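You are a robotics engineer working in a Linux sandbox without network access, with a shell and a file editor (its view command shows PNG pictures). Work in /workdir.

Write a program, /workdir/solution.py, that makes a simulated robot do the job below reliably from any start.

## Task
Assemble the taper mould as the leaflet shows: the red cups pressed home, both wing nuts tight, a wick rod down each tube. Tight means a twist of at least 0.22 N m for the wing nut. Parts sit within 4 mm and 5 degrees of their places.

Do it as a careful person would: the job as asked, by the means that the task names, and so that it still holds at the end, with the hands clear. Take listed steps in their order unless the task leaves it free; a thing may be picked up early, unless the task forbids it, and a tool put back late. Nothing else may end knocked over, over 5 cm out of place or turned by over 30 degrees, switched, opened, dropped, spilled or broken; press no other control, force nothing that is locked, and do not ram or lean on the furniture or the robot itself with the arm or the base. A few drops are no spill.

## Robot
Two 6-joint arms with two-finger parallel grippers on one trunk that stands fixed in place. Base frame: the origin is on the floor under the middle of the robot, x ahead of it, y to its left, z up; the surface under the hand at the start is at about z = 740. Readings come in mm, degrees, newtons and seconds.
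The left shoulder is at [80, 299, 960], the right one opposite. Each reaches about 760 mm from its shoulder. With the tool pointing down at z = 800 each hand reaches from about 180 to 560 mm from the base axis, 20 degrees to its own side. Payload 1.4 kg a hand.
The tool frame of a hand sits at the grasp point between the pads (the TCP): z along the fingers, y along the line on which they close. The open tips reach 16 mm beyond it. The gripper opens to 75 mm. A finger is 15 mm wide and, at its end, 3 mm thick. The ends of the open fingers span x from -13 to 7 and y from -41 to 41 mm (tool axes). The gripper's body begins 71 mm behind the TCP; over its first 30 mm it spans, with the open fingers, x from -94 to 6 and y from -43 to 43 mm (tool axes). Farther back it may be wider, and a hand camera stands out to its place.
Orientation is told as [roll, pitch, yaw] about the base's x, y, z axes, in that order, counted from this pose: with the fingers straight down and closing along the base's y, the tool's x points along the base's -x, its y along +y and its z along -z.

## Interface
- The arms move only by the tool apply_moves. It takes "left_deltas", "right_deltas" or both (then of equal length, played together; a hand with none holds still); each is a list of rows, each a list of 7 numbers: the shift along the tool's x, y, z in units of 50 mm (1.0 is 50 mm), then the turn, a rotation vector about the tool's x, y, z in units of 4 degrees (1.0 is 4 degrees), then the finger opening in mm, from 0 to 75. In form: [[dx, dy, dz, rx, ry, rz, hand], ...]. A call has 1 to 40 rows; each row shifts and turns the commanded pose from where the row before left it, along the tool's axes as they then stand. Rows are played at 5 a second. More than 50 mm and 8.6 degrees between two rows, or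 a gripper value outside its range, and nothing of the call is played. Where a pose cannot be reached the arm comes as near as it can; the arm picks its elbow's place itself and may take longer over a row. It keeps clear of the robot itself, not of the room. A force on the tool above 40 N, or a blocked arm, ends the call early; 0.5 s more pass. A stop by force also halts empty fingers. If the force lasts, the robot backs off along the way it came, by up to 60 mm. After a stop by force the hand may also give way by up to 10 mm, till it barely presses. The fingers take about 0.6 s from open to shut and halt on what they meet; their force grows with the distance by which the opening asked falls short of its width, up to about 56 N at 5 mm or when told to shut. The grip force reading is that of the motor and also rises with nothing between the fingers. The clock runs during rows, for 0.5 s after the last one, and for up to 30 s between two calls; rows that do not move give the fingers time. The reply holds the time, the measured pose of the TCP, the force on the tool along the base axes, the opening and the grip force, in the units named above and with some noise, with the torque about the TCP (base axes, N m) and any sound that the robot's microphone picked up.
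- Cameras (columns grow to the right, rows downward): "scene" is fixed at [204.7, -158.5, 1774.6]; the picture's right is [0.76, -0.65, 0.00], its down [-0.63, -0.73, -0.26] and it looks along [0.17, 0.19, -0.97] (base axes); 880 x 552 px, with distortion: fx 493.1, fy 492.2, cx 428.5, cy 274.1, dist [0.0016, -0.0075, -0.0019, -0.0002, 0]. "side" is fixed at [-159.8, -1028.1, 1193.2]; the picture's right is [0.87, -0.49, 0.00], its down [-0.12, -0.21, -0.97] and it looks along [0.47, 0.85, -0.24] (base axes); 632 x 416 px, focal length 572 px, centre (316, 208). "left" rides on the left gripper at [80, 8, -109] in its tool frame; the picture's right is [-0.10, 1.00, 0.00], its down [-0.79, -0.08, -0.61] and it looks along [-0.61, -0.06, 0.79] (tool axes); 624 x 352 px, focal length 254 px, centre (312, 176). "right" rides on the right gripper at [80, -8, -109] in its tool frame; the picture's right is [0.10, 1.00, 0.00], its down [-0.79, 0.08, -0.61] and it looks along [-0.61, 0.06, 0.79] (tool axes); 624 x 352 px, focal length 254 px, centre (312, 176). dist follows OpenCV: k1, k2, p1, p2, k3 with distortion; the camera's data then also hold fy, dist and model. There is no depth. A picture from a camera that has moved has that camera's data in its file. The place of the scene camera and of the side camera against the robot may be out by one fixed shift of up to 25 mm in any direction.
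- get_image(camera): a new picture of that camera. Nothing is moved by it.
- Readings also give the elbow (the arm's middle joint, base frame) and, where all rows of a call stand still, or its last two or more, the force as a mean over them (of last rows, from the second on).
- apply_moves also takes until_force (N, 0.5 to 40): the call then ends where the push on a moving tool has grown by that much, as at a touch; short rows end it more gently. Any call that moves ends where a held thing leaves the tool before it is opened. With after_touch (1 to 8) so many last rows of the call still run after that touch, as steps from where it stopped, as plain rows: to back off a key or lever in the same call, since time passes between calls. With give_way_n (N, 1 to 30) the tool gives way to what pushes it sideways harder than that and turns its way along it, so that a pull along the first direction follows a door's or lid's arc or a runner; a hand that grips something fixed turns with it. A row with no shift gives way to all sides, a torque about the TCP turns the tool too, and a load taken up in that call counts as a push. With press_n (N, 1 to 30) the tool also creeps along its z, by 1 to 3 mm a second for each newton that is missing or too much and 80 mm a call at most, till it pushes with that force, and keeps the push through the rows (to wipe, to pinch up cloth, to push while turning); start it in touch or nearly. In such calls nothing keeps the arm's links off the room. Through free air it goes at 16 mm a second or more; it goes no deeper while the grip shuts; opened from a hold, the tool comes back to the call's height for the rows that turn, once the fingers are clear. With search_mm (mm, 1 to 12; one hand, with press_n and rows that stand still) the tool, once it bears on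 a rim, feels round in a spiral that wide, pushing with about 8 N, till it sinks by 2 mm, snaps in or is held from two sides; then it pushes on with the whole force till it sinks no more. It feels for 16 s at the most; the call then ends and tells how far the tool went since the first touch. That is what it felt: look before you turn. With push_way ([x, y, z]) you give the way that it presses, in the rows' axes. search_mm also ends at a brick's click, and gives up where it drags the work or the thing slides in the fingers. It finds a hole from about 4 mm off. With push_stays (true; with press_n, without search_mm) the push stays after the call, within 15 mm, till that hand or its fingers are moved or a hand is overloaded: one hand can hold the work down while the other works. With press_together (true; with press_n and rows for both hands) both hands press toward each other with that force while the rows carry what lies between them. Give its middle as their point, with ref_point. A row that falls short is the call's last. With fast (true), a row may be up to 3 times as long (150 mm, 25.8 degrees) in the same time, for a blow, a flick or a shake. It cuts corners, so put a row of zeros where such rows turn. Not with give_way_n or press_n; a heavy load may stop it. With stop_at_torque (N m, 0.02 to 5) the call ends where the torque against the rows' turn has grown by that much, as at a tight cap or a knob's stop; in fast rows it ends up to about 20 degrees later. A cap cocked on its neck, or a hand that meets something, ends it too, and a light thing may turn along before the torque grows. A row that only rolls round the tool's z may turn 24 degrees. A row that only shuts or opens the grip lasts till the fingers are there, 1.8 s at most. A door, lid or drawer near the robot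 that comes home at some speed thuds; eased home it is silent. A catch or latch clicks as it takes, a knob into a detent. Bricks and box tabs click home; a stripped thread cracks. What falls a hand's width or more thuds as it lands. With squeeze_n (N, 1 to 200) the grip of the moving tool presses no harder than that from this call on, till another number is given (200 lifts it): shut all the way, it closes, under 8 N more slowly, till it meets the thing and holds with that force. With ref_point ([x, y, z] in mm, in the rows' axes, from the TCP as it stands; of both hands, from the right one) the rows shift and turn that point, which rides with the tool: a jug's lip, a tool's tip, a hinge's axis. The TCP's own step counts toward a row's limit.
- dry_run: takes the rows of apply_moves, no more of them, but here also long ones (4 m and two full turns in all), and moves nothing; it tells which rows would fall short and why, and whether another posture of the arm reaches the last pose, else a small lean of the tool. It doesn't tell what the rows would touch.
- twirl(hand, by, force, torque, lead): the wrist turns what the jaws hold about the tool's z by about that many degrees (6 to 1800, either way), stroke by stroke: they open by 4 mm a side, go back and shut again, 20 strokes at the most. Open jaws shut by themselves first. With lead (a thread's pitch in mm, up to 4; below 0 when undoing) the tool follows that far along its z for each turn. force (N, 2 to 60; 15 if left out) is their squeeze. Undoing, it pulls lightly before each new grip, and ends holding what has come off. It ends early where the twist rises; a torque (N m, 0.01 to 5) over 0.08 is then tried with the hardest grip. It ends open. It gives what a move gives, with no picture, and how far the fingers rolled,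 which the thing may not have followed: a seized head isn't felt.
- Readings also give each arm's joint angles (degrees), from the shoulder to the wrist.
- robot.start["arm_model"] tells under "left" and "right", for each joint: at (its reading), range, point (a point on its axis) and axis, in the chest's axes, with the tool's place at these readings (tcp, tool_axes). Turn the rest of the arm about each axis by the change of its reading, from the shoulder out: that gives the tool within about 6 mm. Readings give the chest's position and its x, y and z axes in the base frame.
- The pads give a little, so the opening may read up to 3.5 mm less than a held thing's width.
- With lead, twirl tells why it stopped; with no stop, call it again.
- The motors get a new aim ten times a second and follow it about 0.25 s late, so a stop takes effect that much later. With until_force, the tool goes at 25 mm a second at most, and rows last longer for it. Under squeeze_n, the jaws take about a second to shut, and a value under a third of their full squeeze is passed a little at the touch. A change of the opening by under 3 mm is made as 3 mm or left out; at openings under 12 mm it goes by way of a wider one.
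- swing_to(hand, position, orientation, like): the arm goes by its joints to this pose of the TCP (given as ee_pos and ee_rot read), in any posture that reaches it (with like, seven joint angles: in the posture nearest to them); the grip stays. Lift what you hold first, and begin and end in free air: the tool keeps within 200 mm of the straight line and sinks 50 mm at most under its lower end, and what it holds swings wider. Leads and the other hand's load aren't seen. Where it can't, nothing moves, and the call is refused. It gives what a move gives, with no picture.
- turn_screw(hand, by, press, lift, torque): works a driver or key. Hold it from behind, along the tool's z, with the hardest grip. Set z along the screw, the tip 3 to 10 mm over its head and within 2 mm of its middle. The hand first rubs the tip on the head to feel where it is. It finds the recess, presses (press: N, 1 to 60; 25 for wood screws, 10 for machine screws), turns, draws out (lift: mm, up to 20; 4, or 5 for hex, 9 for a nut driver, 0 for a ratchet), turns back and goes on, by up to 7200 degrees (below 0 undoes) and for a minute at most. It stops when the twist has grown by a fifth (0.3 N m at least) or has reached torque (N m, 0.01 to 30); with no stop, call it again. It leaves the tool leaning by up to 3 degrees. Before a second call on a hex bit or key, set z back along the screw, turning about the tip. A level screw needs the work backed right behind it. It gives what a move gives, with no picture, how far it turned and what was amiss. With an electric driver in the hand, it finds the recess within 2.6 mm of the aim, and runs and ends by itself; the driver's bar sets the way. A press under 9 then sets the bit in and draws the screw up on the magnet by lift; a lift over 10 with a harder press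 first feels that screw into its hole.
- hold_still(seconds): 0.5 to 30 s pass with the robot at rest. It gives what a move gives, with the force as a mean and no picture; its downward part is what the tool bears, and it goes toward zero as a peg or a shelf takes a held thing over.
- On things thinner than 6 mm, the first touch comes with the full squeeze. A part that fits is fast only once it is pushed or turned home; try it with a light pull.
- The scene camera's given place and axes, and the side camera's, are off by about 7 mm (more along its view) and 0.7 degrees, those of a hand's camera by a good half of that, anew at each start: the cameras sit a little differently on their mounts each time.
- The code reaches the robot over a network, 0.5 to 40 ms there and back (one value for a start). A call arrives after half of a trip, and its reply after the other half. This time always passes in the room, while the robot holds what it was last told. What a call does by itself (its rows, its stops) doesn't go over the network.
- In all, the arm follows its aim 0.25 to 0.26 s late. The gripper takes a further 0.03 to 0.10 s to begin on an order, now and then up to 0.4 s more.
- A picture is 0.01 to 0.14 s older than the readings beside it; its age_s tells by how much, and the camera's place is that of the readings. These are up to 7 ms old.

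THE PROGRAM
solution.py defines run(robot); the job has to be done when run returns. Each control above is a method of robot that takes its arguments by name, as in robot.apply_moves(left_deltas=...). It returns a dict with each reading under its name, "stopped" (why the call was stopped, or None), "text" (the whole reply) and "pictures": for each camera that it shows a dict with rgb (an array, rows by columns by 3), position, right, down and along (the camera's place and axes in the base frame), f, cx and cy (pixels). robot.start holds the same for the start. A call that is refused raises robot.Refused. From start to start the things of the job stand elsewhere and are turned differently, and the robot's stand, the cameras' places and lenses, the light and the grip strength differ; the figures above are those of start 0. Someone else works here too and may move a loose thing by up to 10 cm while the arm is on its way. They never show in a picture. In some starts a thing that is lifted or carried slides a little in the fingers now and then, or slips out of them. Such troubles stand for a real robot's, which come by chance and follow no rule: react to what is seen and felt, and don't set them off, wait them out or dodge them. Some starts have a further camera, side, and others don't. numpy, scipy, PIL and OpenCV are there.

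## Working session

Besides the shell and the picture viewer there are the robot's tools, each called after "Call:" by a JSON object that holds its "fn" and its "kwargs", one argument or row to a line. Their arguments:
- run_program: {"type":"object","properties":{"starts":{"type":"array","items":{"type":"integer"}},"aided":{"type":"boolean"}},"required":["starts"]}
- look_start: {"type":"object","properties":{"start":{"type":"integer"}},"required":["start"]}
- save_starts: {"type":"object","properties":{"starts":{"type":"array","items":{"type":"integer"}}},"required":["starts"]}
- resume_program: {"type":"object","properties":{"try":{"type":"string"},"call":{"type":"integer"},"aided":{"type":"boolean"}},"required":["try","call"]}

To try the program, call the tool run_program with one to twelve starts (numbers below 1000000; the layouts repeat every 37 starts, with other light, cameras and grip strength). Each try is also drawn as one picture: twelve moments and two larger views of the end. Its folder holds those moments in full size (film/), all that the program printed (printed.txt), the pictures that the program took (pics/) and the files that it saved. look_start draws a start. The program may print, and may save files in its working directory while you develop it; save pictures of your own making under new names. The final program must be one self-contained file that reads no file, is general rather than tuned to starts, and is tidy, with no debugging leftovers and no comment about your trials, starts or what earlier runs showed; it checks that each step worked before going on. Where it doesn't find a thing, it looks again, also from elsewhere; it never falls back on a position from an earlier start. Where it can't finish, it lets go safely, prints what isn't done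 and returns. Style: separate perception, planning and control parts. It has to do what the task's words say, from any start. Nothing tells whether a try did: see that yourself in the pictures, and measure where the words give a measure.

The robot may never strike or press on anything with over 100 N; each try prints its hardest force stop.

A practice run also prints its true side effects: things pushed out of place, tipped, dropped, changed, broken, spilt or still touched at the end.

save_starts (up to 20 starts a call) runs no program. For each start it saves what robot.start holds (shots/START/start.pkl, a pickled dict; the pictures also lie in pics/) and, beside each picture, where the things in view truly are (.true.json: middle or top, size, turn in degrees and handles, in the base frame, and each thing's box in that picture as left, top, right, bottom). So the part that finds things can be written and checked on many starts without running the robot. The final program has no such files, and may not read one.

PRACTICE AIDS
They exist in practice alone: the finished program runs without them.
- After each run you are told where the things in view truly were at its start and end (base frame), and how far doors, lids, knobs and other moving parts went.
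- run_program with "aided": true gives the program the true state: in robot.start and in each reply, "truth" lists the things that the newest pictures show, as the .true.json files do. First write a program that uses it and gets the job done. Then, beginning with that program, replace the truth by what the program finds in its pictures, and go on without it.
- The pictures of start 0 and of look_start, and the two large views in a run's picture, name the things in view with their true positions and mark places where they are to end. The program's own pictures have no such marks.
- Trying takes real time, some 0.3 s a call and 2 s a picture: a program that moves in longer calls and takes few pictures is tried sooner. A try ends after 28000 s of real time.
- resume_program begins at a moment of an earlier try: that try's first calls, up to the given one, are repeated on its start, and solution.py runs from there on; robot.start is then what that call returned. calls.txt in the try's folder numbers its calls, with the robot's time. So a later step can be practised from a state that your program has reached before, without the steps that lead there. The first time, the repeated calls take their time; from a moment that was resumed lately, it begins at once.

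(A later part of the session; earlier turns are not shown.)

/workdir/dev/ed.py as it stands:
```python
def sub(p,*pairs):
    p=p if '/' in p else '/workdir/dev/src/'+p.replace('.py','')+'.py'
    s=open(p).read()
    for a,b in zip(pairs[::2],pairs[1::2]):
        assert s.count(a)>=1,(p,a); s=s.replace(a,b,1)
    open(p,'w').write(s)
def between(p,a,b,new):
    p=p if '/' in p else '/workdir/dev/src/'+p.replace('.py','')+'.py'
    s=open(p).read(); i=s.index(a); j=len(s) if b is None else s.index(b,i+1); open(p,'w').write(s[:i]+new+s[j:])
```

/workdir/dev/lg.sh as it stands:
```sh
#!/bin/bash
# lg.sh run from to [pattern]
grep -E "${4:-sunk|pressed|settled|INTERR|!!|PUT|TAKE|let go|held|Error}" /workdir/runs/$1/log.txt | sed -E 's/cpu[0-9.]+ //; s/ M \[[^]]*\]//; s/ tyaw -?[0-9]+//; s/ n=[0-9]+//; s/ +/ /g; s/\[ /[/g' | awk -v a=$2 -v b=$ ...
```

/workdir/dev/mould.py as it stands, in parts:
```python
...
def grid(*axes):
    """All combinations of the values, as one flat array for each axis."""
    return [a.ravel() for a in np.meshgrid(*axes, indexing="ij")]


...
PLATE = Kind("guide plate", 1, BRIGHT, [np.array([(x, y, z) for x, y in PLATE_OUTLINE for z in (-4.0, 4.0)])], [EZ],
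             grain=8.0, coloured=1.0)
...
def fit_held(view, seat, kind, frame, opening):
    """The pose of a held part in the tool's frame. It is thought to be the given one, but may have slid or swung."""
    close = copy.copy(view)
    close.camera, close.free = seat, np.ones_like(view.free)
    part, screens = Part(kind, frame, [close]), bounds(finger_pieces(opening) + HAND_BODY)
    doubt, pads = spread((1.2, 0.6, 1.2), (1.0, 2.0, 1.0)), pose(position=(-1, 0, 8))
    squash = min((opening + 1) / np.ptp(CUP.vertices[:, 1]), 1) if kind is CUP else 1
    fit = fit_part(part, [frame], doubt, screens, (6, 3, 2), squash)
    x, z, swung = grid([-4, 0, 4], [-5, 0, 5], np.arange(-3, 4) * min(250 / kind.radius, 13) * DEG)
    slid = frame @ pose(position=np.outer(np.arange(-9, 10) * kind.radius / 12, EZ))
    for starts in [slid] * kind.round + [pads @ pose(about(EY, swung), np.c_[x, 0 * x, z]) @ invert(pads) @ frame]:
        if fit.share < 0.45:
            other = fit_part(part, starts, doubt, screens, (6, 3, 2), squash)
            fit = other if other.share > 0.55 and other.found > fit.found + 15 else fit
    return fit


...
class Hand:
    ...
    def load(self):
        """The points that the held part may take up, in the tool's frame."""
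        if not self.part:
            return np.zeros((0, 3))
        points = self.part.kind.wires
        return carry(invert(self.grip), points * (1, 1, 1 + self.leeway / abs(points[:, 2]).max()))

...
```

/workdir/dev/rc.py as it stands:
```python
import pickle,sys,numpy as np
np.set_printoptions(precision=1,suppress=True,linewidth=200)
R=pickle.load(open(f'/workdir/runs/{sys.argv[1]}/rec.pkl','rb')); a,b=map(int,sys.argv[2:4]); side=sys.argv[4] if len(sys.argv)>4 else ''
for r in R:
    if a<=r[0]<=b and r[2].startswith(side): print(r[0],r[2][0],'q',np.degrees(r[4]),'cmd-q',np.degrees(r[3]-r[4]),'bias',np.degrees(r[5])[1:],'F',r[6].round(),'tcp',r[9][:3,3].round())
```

View /workdir/tmp/a.png

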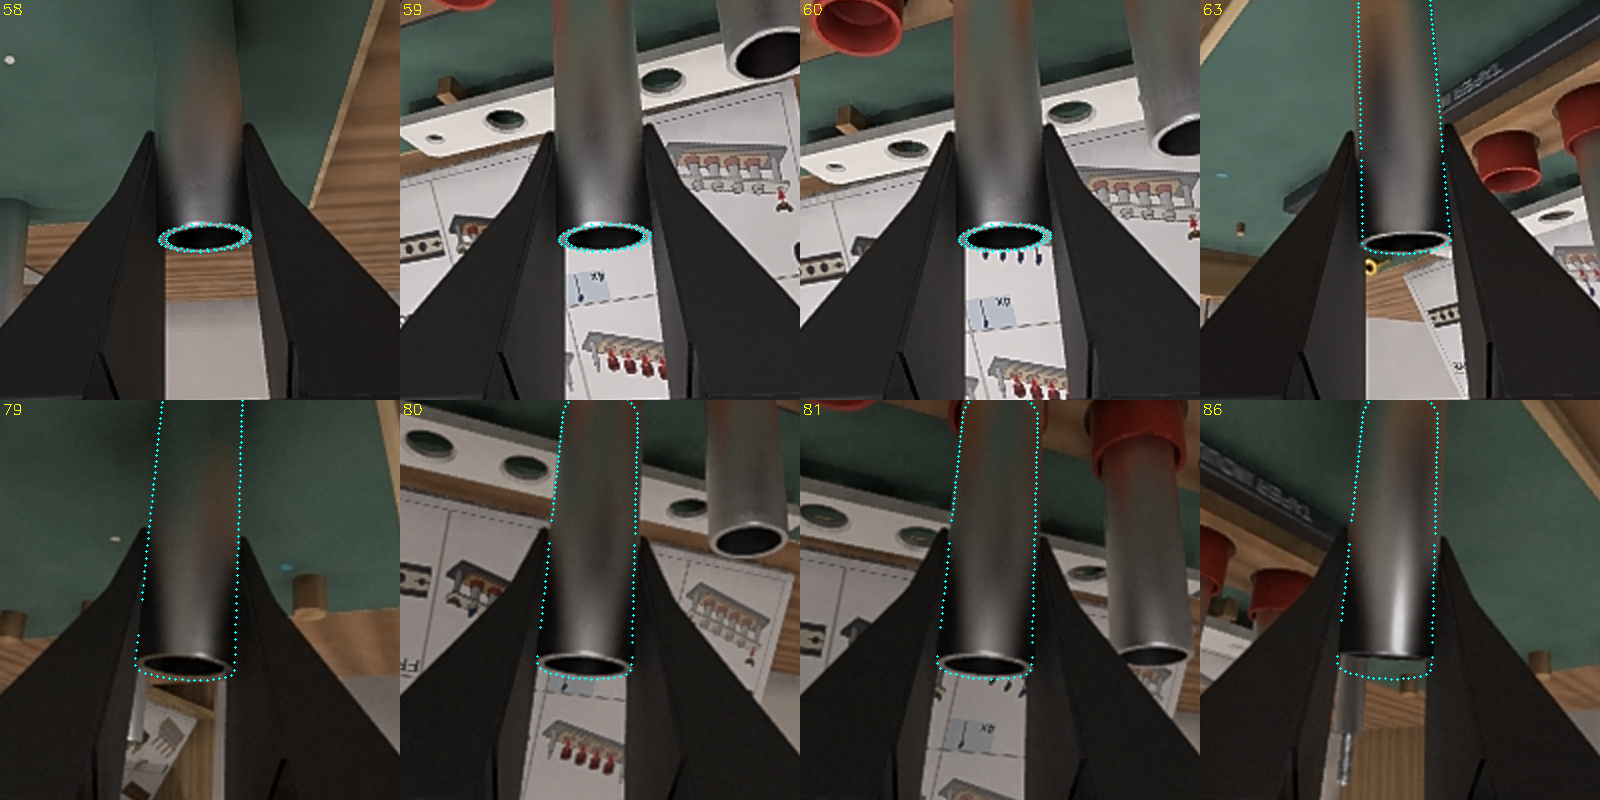

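```bash
cd /workdir/dev; python3 - <<'EOF'
from ed import *
sub('f_parts','''    x, z, swung = grid([-4, 0, 4], [-5, 0, 5], np.arange(-3, 4) * min(250 / kind.radius, 13) * DEG)
''','''    steps = np.array([0] if kind is TUBE else [-1, 0, 1])  # a tube's rim tells too little of its distance
    x, z, swung = grid(4 * steps, 5 * steps, np.arange(-3, 4) * min(250 / kind.radius, 13) * DEG)
''')
EOF
W=200 ./lg.sh 026_start143 395 460 "sunk|settled|INTERR|!!|PUT|TAKE|let go|held|confirm|stirred" | sed 's/tcp.* sl/sl/; s/ w [0-9.]* g [0-9]*//; s/look[0-9]* . [0-9/]* s[0-9]* m\[[^]]*\]/&/'
```

```text
 402 897 settled [-0.3 -0. -0.8] sl 20 F [-1. 0.3 -0.3]
 403 900 sunk [0.3 -0.8 3.2] sl 20 F [-3.4 -0.5 0.7]
 405 901 look90 r 7/31 s0 m[0. 0. 0.] hf 77/128 s3 d[0. 0. 0. 0. 0. 0.] held plate [128.8 -0.4 769. ] tilt 1 err [2.8 -0.4 -2. ] ttilt 0
 406 903 PUT Nonew cost 13.6 [104. -42. 771.] slant 21
 408 905 look91 r 52/56 s8 m[-0.6 -0. -0.7] hf 74/128 s0 d[0.1 0. 0.2 -0. -0.4 0. ] held plate [99.6 -43. 792.4] tilt 2 err [1.6 -0. -1.6] ttilt 2
 409 908 settled [-2.1 -2.4 1.6] sl 19 F [-0.8 0. -0.6]
 410 911 sunk [1.5 -2. 1.7] sl 20 F [-0.4 0.8 0.9]
 411 912 let go plate [105.7 -44.3 769.7] tilt 1 err [0.7 -0.3 -1.3] ttilt 0 sl 20 F [-1.2 0. -0.5]
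 412 913 TAKE right plate [105.7 -44.3 771. ] tilt 0 err [0.7 -0.3 0. ] ttilt 0 cost 4.8 slant 20 open 61
 421 929 settled [0.2 0.5 0.1] sl 20 F [0.4 0.1 -0.5]
 422 932 sunk [2.3 2.2 3.8] sl 21 F [2. 0.5 0.3]
 424 934 look94 r 18/37 s1 m[-0. -0. 0.] hf 94/150 s2 d[-0.4 -0.1 1. -0.9 -0.2 0.2] held plate [107.2 -45.5 770.8] tilt 1 err [0.2 -1.5 -0.2] ttilt 0
 425 935 PUT 0 cost 1.8 [0. 0. 849.] slant 20
 427 938 look95 r 87/90 s2 m[0.3 -0.1 -0.4] hf 83/150 s2 d[-0.3 -0.1 0.9 -1. -0.2 0.2] held plate [-2.7 -2.5 879.8] tilt 1 err [-0.7 -2.5 0.8] ttilt 2
 431 947 settled [-1. 0.7 -0.7] sl 20 F [-0.4 0. -1.3]
 432 947 look96 r 89/92 s5 m[0.8 -0. -0.2] hf 82/149 s2 d[-0.2 -0.1 0.8 -1.1 -0.2 0.3] held plate [-0.9 0.8 879.3] tilt 0 err [-0.9 -1.2 0.3] ttilt 1
 434 952 settled [-0.5 -0.1 -0.3] sl 20 F [-1.1 -0.2 -1.6]
 435 952 look97 r 89/92 s1 m[0.3 0. -0.1] hf 80/150 s2 d[-0.2 -0.1 0.9 -1. -0.2 0.2] held plate [-0.5 -0.1 879.7] tilt 0 err [-0.5 -2.1 0.7] ttilt 1
 436 955 sunk [0.8 -1.4 9. ] sl 20 F [0.5 -0.6 0.8]
 437 963 stirred 2.0 21.7 sl 19 F [1.1 0.2 -2. ]
 438 966 sunk [-0.1 -1.5 1.4] sl 20 F [0.3 -0.7 -0.5]
 439 970 sunk [-0.4 -0.9 5.4] sl 20 F [-0.2 -0.9 -0.8]
 440 970 look98 r 82/85 s2 m[0.4 -0. -0.2] hf 80/150 s2 d[-0.2 -0.1 1. -1. -0.8 0.3] held plate [-0.3 -0.9 851.4] tilt 0 err [-0.3 -1.9 0.4] ttilt 1
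 441 971 let go plate [-0.3 -0.9 851.4] tilt 0 err [-0.3 -1.9 2.4] ttilt 0 sl 21 F [-1.6 0.2 0. ]
 443 972 confirm guide plate yaw 90 ev 0.44 0.69 0.77 plate [0. 0. 849.] tilt 0 err [0. -1. 0.] ttilt 0
 443 972 TAKE right nut [-94.6 -274.2 760.1] tilt 116 err [0.4 0.8 0.1] ttilt 119 cost 24.0 slant 4 open 54
 450 986 settled [0.8 -0.6 1.4] sl 3 F [-0.3 -0.7 -0.3]
 451 989 sunk [3.2 -0.5 3.3] sl 3 F [0.1 0.8 2.3]
 453 990 look102 r 64/79 s1 m[-0.2 0.2 -0.1] hf 34/77 s1 d[0.2 0.3 -0.7 -0.1 0.3 0.1] held nut [-93.3 -274.7 759.7] tilt 118 err [-1.3 -2.7 -0.3] ttilt 95
 454 992 PUT Nonew cost 23.5 [-118.7 77.2 763.8] slant 2
 456 997 look103 r 33/42 s5 m[-0. -0. 0.] hf 51/80 s1 d[-0. -0. 0. 0. 0. 0.] held nut [-121.5 71.9 794.8] tilt 144 err [-2.5 -2.1 4.8] ttilt 96
 457 998 settled [10.4 1. 6.7] sl 11 F [-5.7 -4.7 6.4]
 458 1002 sunk [7.1 6.2 5.7] sl 10 F [0.6 -1.3 4.7]
 459 1003 let go nut [-113.1 80.5 765. ] tilt 135 err [-1.1 1.5 5. ] ttilt 95 sl 10 F [2.8 1. 2.8]
 460 1005 TAKE right nut [-113.3 80.2 759.9] tilt 119 err [-1.3 1.2 -0.1] ttilt 95 cost 14.6 slant 48 open 54
```

```bash
cd /workdir/dev; python3 rc.py 026_start143 452 490 r | cut -c1-170; python3 - <<'EOF'
from harness import *
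for i in range(100,112):
    w=pickle.load(open(f'/workdir/runs/026_start143/views/{i:03d}.pkl','rb'))
    print(i,[(t[1],t[3]) for t in w.truth if t[0] is PLATE])
EOF
```

```text
452 r q [  0.4  33.4   9.3 -46.7  -2.5  76.2] cmd-q [-0.   0.5  0.1 -0.4 -0.   0.1] bias [  7.8 -10.2  12.   -0.9  -0.2] F [0. 0. 3.] tcp [ -94. -277.  769.]
454 r q [  0.6  29.6   7.4 -40.7  -2.5  76.2] cmd-q [ 0.  -0.9 -0.5  0.4  0.   0. ] bias [  7.8 -10.2  12.   -0.9  -0.2] F [-0.  0. -1.] tcp [ -94. -277.  797.]
455 r q [ 45.1  56.2 -41.5 -16.7   1.6  15.2] cmd-q [ 0.2  1.  -0.3  0.1  0.3 -0.3] bias [  7.8 -10.2  12.   -0.9  -0.2] F [-2. -3. -1.] tcp [-123.   69.  798.]
457 r q [ 45.9  75.4 -73.3   3.9  -2.9  13.4] cmd-q [  1.3  12.7 -16.7  20.   -1.5  -0.3] bias [  7.8 -10.2  12.   -0.9  -0.2] F [-6. -5.  6.] tcp [-111.   73.  783.]
458 r q [ 46.   78.  -75.5   3.8  -1.   13.5] cmd-q [  1.2  10.6 -12.   18.3  -0.3  -0.1] bias [ 1.2 -1.2  1.2 -0.9 -0.2] F [ 1. -1.  5.] tcp [-114.   79.  769.]
459 r q [ 45.9  78.1 -75.7   4.   -1.5  13.5] cmd-q [  1.2  10.5 -11.8  18.2   0.2  -0.1] bias [ 1.2 -1.2  1.2 -0.9 -0.2] F [3. 1. 3.] tcp [-113.   77.  769.]
460 r q [ 45.4  70.7 -68.1   0.   -1.5  13.3] cmd-q [  0.5   9.5 -16.9  12.8  -0.5   0.3] bias [ 1.2 -1.2  1.2 -0.9 -0.2] F [-1. -0. -1.] tcp [-106.   79.  796.]
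461 r q [ 38.7  19.   25.4 -99.7  13.9  10.6] cmd-q [ 0.6  0.2 -3.   8.3  0.   1.5] bias [ 1.2 -1.2  1.2 -0.9 -0.2] F [ 1.  0. -1.] tcp [-108.   71.  848.]
463 r q [ 38.7  19.   25.4 -99.7  13.9  10.6] cmd-q [ 0.6  0.2 -3.   8.2  0.   1.5] bias [ 1.2 -1.2  1.2 -0.9 -0.2] F [ 0.  0. -0.] tcp [-108.   70.  847.]
464 r q [ 37.4  12.9  25.8 -98.8  14.2   9.6] cmd-q [ 1.   1.1 -5.1  9.1 -0.7  1.3] bias [ 1.2 -1.2  1.2 -0.9 -0.2] F [-0.  0.  0.] tcp [-99.  67. 888.]
465 r q [-71.3  -6.5   8.4  -7.2   5.    4.3] cmd-q [  6.1  -3.  -10.1   8.9  -6.3  -4.9] bias [ 1.2 -1.2  1.2 -0.9 -0.2] F [-0.  0. -1.] tcp [-361. -422.  968.]
479 r q [ 34.6  30.5  -2.5 -62.3  34.2  48.2] cmd-q [ 1.5  3.9 -4.7  8.3 -1.3  1.6] bias [ 1.2 -1.2  1.2 -0.9 -0.2] F [-2. -0. -1.] tcp [-87.  87. 851.]
481 r q [ 34.6  30.6  -2.5 -62.3  34.2  48.3] cmd-q [ 1.5  3.9 -4.7  8.3 -1.3  1.5] bias [ 1.2 -1.2  1.2 -0.9 -0.2] F [ 0. -1.  1.] tcp [-88.  88. 850.]
482 r q [ 33.4  24.8  -1.4 -62.7  34.7  47.2] cmd-q [ 1.1  3.  -6.6  9.1 -1.4  1.3] bias [ 1.2 -1.2  1.2 -0.9 -0.2] F [ 0.  0. -1.] tcp [-79.  84. 891.]
483 r q [ 35.1  29.   -0.9 -65.6  31.9  43. ] cmd-q [ 1.4  4.  -4.7  8.5 -1.9  0.9] bias [ 1.2 -1.2  1.2 -0.9 -0.2] F [-2. -2.  0.] tcp [-85.  89. 857.]
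485 r q [ 36.   34.7   3.3 -75.5  29.9  42.3] cmd-q [ 1.2  3.1 -3.3  7.5 -1.7  1.5] bias [ 1.2 -1.2  1.2 -0.9 -0.2] F [-1. -1. -0.] tcp [-87.  90. 805.]
487 r q [ 35.8  36.9   4.2 -79.9  30.   41.6] cmd-q [ 1.   2.3 -3.1  8.  -1.2  1.7] bias [ 1.2 -1.2  1.2 -0.9 -0.2] F [-0.  0.  1.] tcp [-83.  91. 791.]
488 r q [ 35.8  37.    4.2 -79.9  30.   41.6] cmd-q [ 1.   2.3 -3.1  8.  -1.2  1.7] bias [ 1.2 -1.2  1.2 -0.9 -0.2] F [-0. -0.  1.] tcp [-83.  91. 791.]
489 r q [ 35.   31.4   4.5 -80.   30.   40.6] cmd-q [ 0.7  1.3 -4.   8.3 -0.8  1.3] bias [ 1.2 -1.2  1.2 -0.9 -0.2] F [-0. -0. -1.] tcp [-70.  94. 833.]
490 r q [ 35.   28.2   0.7 -66.8  31.5  41.9] cmd-q [ 1.6  4.3 -5.5  8.7 -1.2  1.6] bias [ 1.2 -1.2  1.2 -0.9 -0.2] F [-1. -1. -0.] tcp [-87.  86. 856.]
100 [(array([  0.,   1., 849.]), 0)]
101 [(array([  0.,   1., 849.]), 0)]
102 [(array([  0.,   1., 849.]), 0)]
103 [(array([  0.,   1., 849.]), 0)]
104 [(array([  7.,  -1., 866.]), 18)]
105 [(array([  7.,  -1., 866.]), 18)]
106 [(array([  7.,  -1., 866.]), 18)]
107 [(array([  6.,  -1., 866.]), 18)]
108 [(array([  6.,  -1., 866.]), 18)]
109 [(array([  6.,  -1., 866.]), 18)]
110 [(array([  6.,  -1., 866.]), 18)]
111 [(array([  6.,  -1., 866.]), 18)]
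```

View /workdir/runs/026_start143/film.png

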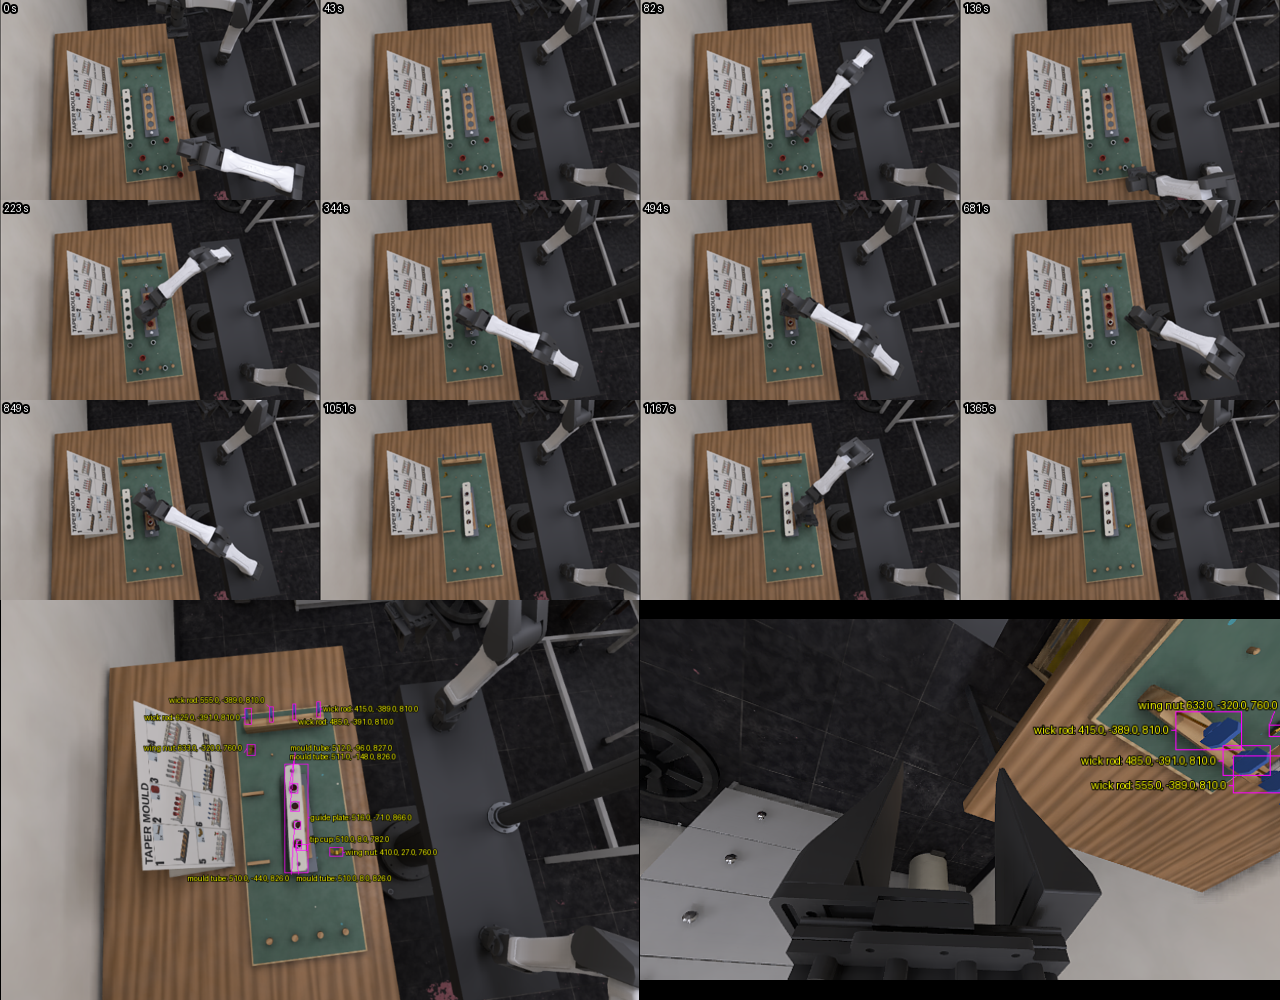

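```bash
cd /workdir/dev; W=190 ./lg.sh 026_start119 585 680 "sunk|settled|INTERR|!!|PUT|TAKE|let go|held|confirm|stirred|TURN|RIDD" | sed 's/tcp.* sl/sl/; s/ w [0-9.]* g [0-9]*//; s/ m\[[^]]*\]//'; python3 rc.py 026_start119 600 670 r | cut -c1-100 | awk 'NR%3==0'
```

```text
 589 1321 confirm wing nut yaw 34 ev 1.00 0.61 0.94 nut [0. 132. 863.3] tilt 0 err [0. 0. 0.3] ttilt 0
 591 1327 TAKE right nut [58.3 -395.3 746.7] tilt 86 err [-4.7 0.7 -0.3] ttilt 119 cost 24.0 slant 17 open 42
 593 1331 INTERR Trying again: the part lies otherwise than it seemed.
 595 1335 TAKE right nut [62.9 -395.4 746.8] tilt 123 err [-0.1 0.6 -0.2] ttilt 119 cost 29.2 slant 27 open 46
 602 1346 settled [3.5 -1.6 -9.3] sl 26 F [0.9 -0.8 1.7]
 603 1349 sunk [3.6 -2.1 2.9] sl 26 F [-1.4 -0.5 4.1]
 605 1351 look140 r 46/49 s3 hf 11/63 s0 d[0.1 0.1 0. -0.1 -0.2 0. ] held nut [65.8 -393.9 747.5] tilt 121 err [-8.2 3.1 0.5] ttilt 118
 606 1353 RIDDANCE cost 4.0 [-120. 57.3 767.4] slant 0
 608 1360 look141 r 50/60 s4 hf 11/62 s0 d[0.2 0.2 -0.1 0.1 0.5 -0.3] held nut [-116. 59. 779.3] tilt 111 err [4. -8. 1.3] ttilt 114
 609 1363 settled [5. -1. -8.7] sl 1 F [0.1 0.2 3. ]
 610 1365 sunk [4.7 0.1 3. ] sl 1 F [-1.1 -1.2 5.1]
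 611 1366 let go nut [-115. 62.2 766.2] tilt 110 err [1. -11.8 6.2] ttilt 119 sl 3 F [0.3 -0.8 0.8]
 613 1374 TAKE left nut [-115.1 62.3 760.4] tilt 95 err [0.9 -11.7 0.4] ttilt 119 cost 13.6 slant 40 open 53
 615 1379 INTERR Trying again: the part isn't where it was.
 617 1383 TAKE left nut [-115.2 74. 760.4] tilt 124 err [0.8 0. 0.4] ttilt 119 cost 15.4 slant 48 open 54
 622 1390 settled [-0.6 -0.3 0.8] sl 48 F [0.6 0.6 0.1]
 623 1393 sunk [4.9 -1.2 4.1] sl 48 F [-0.1 -0.1 1.4]
 625 1395 look145 l 102/123 s3 hf 22/71 s0 d[-0.2 -0.1 0.4 0.1 1. 0.1] held nut [-111.7 74.5 759. ] tilt 124 err [-0.7 2.5 -1. ] ttilt 97
 626 1397 PUT Nonew cost 13.9 [-121.1 13.9 761.9] slant 43
 628 1403 look146 l 90/94 s3 hf 25/72 s1 d[-0.7 -0.3 -0.1 -0. 0.9 0.1] held nut [-118.8 16.2 794.9] tilt 32 err [0.2 0.2 2.9] ttilt 6
 629 1406 settled [-0.7 -0.7 -0.8] sl 43 F [0.8 -0.9 0.5]
 630 1409 sunk [-0.3 -0.9 3.2] sl 43 F [-0.3 2.4 0.8]
 631 1410 let go nut [-119.6 14.9 766.9] tilt 32 err [0.4 1.9 3.9] ttilt 0 sl 43 F [-0.3 1.7 -0.3]
 633 1418 TAKE right nut [-120.4 14.1 763.4] tilt 0 err [-0.4 1.1 0.4] ttilt 0 cost 1.2 slant 8 open 54
 640 1432 settled [5.7 4.6 -11.1] sl 6 F [-0.5 0.3 0.6]
 641 1434 sunk [6.4 6.7 0.5] sl 7 F [-0.9 -0.9 4.2]
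 643 1436 look149 r 27/37 s2 hf 74/84 s0 d[0.1 -0. 0.7 -0.2 0.5 0.2] held nut [-119.7 13.8 761.4] tilt 3 err [0.3 0.8 -2.6] ttilt 0
 644 1437 PUT 0 cost 0.1 [0. -132. 866.] slant 10
 646 1440 look150 r 149/175 s5 hf 77/85 s1 d[0.5 -0. -0.6 0.3 0.1 -0.7] held nut [4.1 -128.8 887.2] tilt 2 err [1.1 1.2 -0.8] ttilt 5
 650 1449 settled [4.1 1.4 -7.2] sl 11 F [-0.2 -0.2 3.7]
 651 1449 look151 r 145/172 s4 hf 76/86 s4 d[0. -0. 0. 0. 0. 0.] held nut [2.9 -131.1 880.2] tilt 1 err [0.9 -0.1 -0.8] ttilt 0
 655 1458 settled [5.7 1.5 -13.5] sl 14 F [0.7 0.1 1.6]
 656 1458 look152 r 139/159 s1 hf 76/90 s1 d[0. -0. 0. 0. 0. 0.] held nut [2.9 -131.4 875.7] tilt 23 err [-0.1 -0.4 -0.3] ttilt 24
 657 1461 sunk [13.8 4.7 -4.3] sl 40 F [-2.1 -0.9 6.1]
 658 1461 look153 r 53/66 s12 hf 15/90 s1 d[-1. 0. -0.5 -0.1 0. 0.2] held nut [13.4 -127.7 864.9] tilt 4 err [10.4 2.3 -11.1] ttilt 26
 659 1464 let go nut [13.4 -127.7 864.9] tilt 4 err [10.4 2.3 -11.1] ttilt 26 sl 40 F [0.2 -0.3 0.2]
 661 1465 confirm wing nut yaw 150 ev 1.00 0.56 0.11 nut [0. -132. 871.] tilt 0 err [-3. -2. -5.] ttilt 26
 661 1465 TURN right lean 0 cost 0.6
 663 1469 confirm wing nut yaw 147 ev 1.00 0.62 0.36 nut [0. -132. 870.2] tilt 0 err [-3. -2. -5.8] ttilt 26
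 665 1474 INTERR Trying again: something is in the hand's way.
 667 1477 TURN right lean 0 cost 0.6
 669 1479 confirm wing nut yaw 146 ev 1.00 0.65 0.32 nut [0. -132. 870.2] tilt 0 err [-3. -2. -5.8] ttilt 25
 670 1481 INTERR Trying again: something is in the hand's way.
 672 1485 TURN right lean 0 cost 0.6
 674 1486 confirm wing nut yaw 130 ev 1.00 0.64 0.40 nut [0. -132. 870.2] tilt 0 err [-3. -2. -5.8] ttilt 25
 677 1492 INTERR Trying again: something is in the hand's way.
 679 1496 TURN right lean 0 cost 0.6
602 r q [-27.4  68.3 -48.6 -18.   26.8 -49.4] cmd-q [ 0.2 -1.8 -0.3  3.6 -0.5  0.2] bias [-1.4  0.  
606 r q [-27.8  66.4 -48.5 -18.   27.2 -49.3] cmd-q [-0.  -2.6 -1.7  4.8 -0.6 -0.1] bias [-1.2 -1.  
610 r q [ 51.9  57.2 -38.7 -21.2   1.8   9.6] cmd-q [ 0.3 -0.4 -1.6  2.2  1.5 -0.3] bias [-1.8 -1.5 
613 r q [-65.4 -12.6   6.2  -4.9   0.3   0.3] cmd-q [ 0.1  0.7 -6.6  6.5 -0.4 -0.7] bias [-1.8 -1.5 
638 r q [ 47.1  45.  -13.7 -39.2   2.8   9.2] cmd-q [ 0.2 -2.2 -1.9  4.9  0.6 -0.1] bias [-1.8 -1.5 
641 r q [ 47.1  45.4 -14.3 -39.4   2.9   9.3] cmd-q [ 0.1 -1.1 -0.9  2.9  0.7 -0.3] bias [-0.4 -3.4 
645 r q [ 19.7  36.2 -28.6 -20.9   1.1  -3.8] cmd-q [-0.3  0.2 -3.9  5.2  0.1 -0.3] bias [-0.4 -3.4 
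649 r q [ 19.5  36.6 -27.6 -21.8   1.2  -3.4] cmd-q [-0.1  1.  -4.4  5.3  0.5 -0.1] bias [ 0.5 -2.5 
653 r q [ 19.8  34.7 -22.9 -27.5   0.8  -3.8] cmd-q [ 0.1  0.1 -3.9  5.8  0.3  0. ] bias [ 0.3 -2.3 
657 r q [ 19.7  17.9  11.8 -71.5   1.   -3.5] cmd-q [ 0.1 -1.1 -2.1  6.8  0.1 -0.2] bias [ 1.6 -5.9 
662 r q [ 20.3  28.4 -14.6 -28.7  -9.6 -47.9] cmd-q [  0.2   3.8 -11.   11.8  -0.   -0.4] bias [ 1.6
666 r q [ 20.4  30.6 -14.4 -29.4 -10.2 -51. ] cmd-q [ 0.1  2.5 -9.2 10.8  0.3  0.1] bias [ 2.1 -6.  
670 r q [ 20.4  30.8 -14.8 -28.9 -10.1 -52.3] cmd-q [ 0.1  2.4 -8.9 10.6  0.3 -0.1] bias [ 2.1 -6.  
```

```bash
cd /workdir; ls dev dev/src; wc -l dev/src/*.py
```

```text
dev:
__pycache__
build.py
cv.py
d.py
data.py
e1.py
e2.py
e3.py
e4.py
e5.py
ed.py
ex.py
ex2.py
full.py
harness.py
hv.py
kin0.py
lg.sh
lose.py
mould.py
pl.py
plot.py
r1.py
r2.py
r3.py
rc.py
rect.py
src
src_025
t1.py
t10.py
t11.py
t12.py
t13.py
t14.py
t15.py
t16.py
t17.py
t2.py
t20.py
t21.py
t22.py
t23.py
t24.py
t25.py
t26.py
t27.py
t28.py
t29.py
t3.py
t30.py
t31.py
t32.py
t33.py
t34.py
t35.py
t36.py
t37.py
t4.py
t40.py
t41.py
t42.py
t43.py
t5.py
t6.py
t7.py
t8.py
t9.py
undefined.py
vis0.py
viz.py

dev/src:
a_geometry.py
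b_shapes.py
c_kinematics.py
d_edges.py
e_board.py
f_parts.py
g_workspace.py
h_clearance.py
i_plans.py
m_arm.py
n_hand.py
o_nuts.py
p_job.py
   126 dev/src/a_geometry.py
   190 dev/src/b_shapes.py
   163 dev/src/c_kinematics.py
   240 dev/src/d_edges.py
   106 dev/src/e_board.py
   365 dev/src/f_parts.py
   188 dev/src/g_workspace.py
   111 dev/src/h_clearance.py
   460 dev/src/i_plans.py
   223 dev/src/m_arm.py
   268 dev/src/n_hand.py
    71 dev/src/o_nuts.py
   208 dev/src/p_job.py
  2719 total
```

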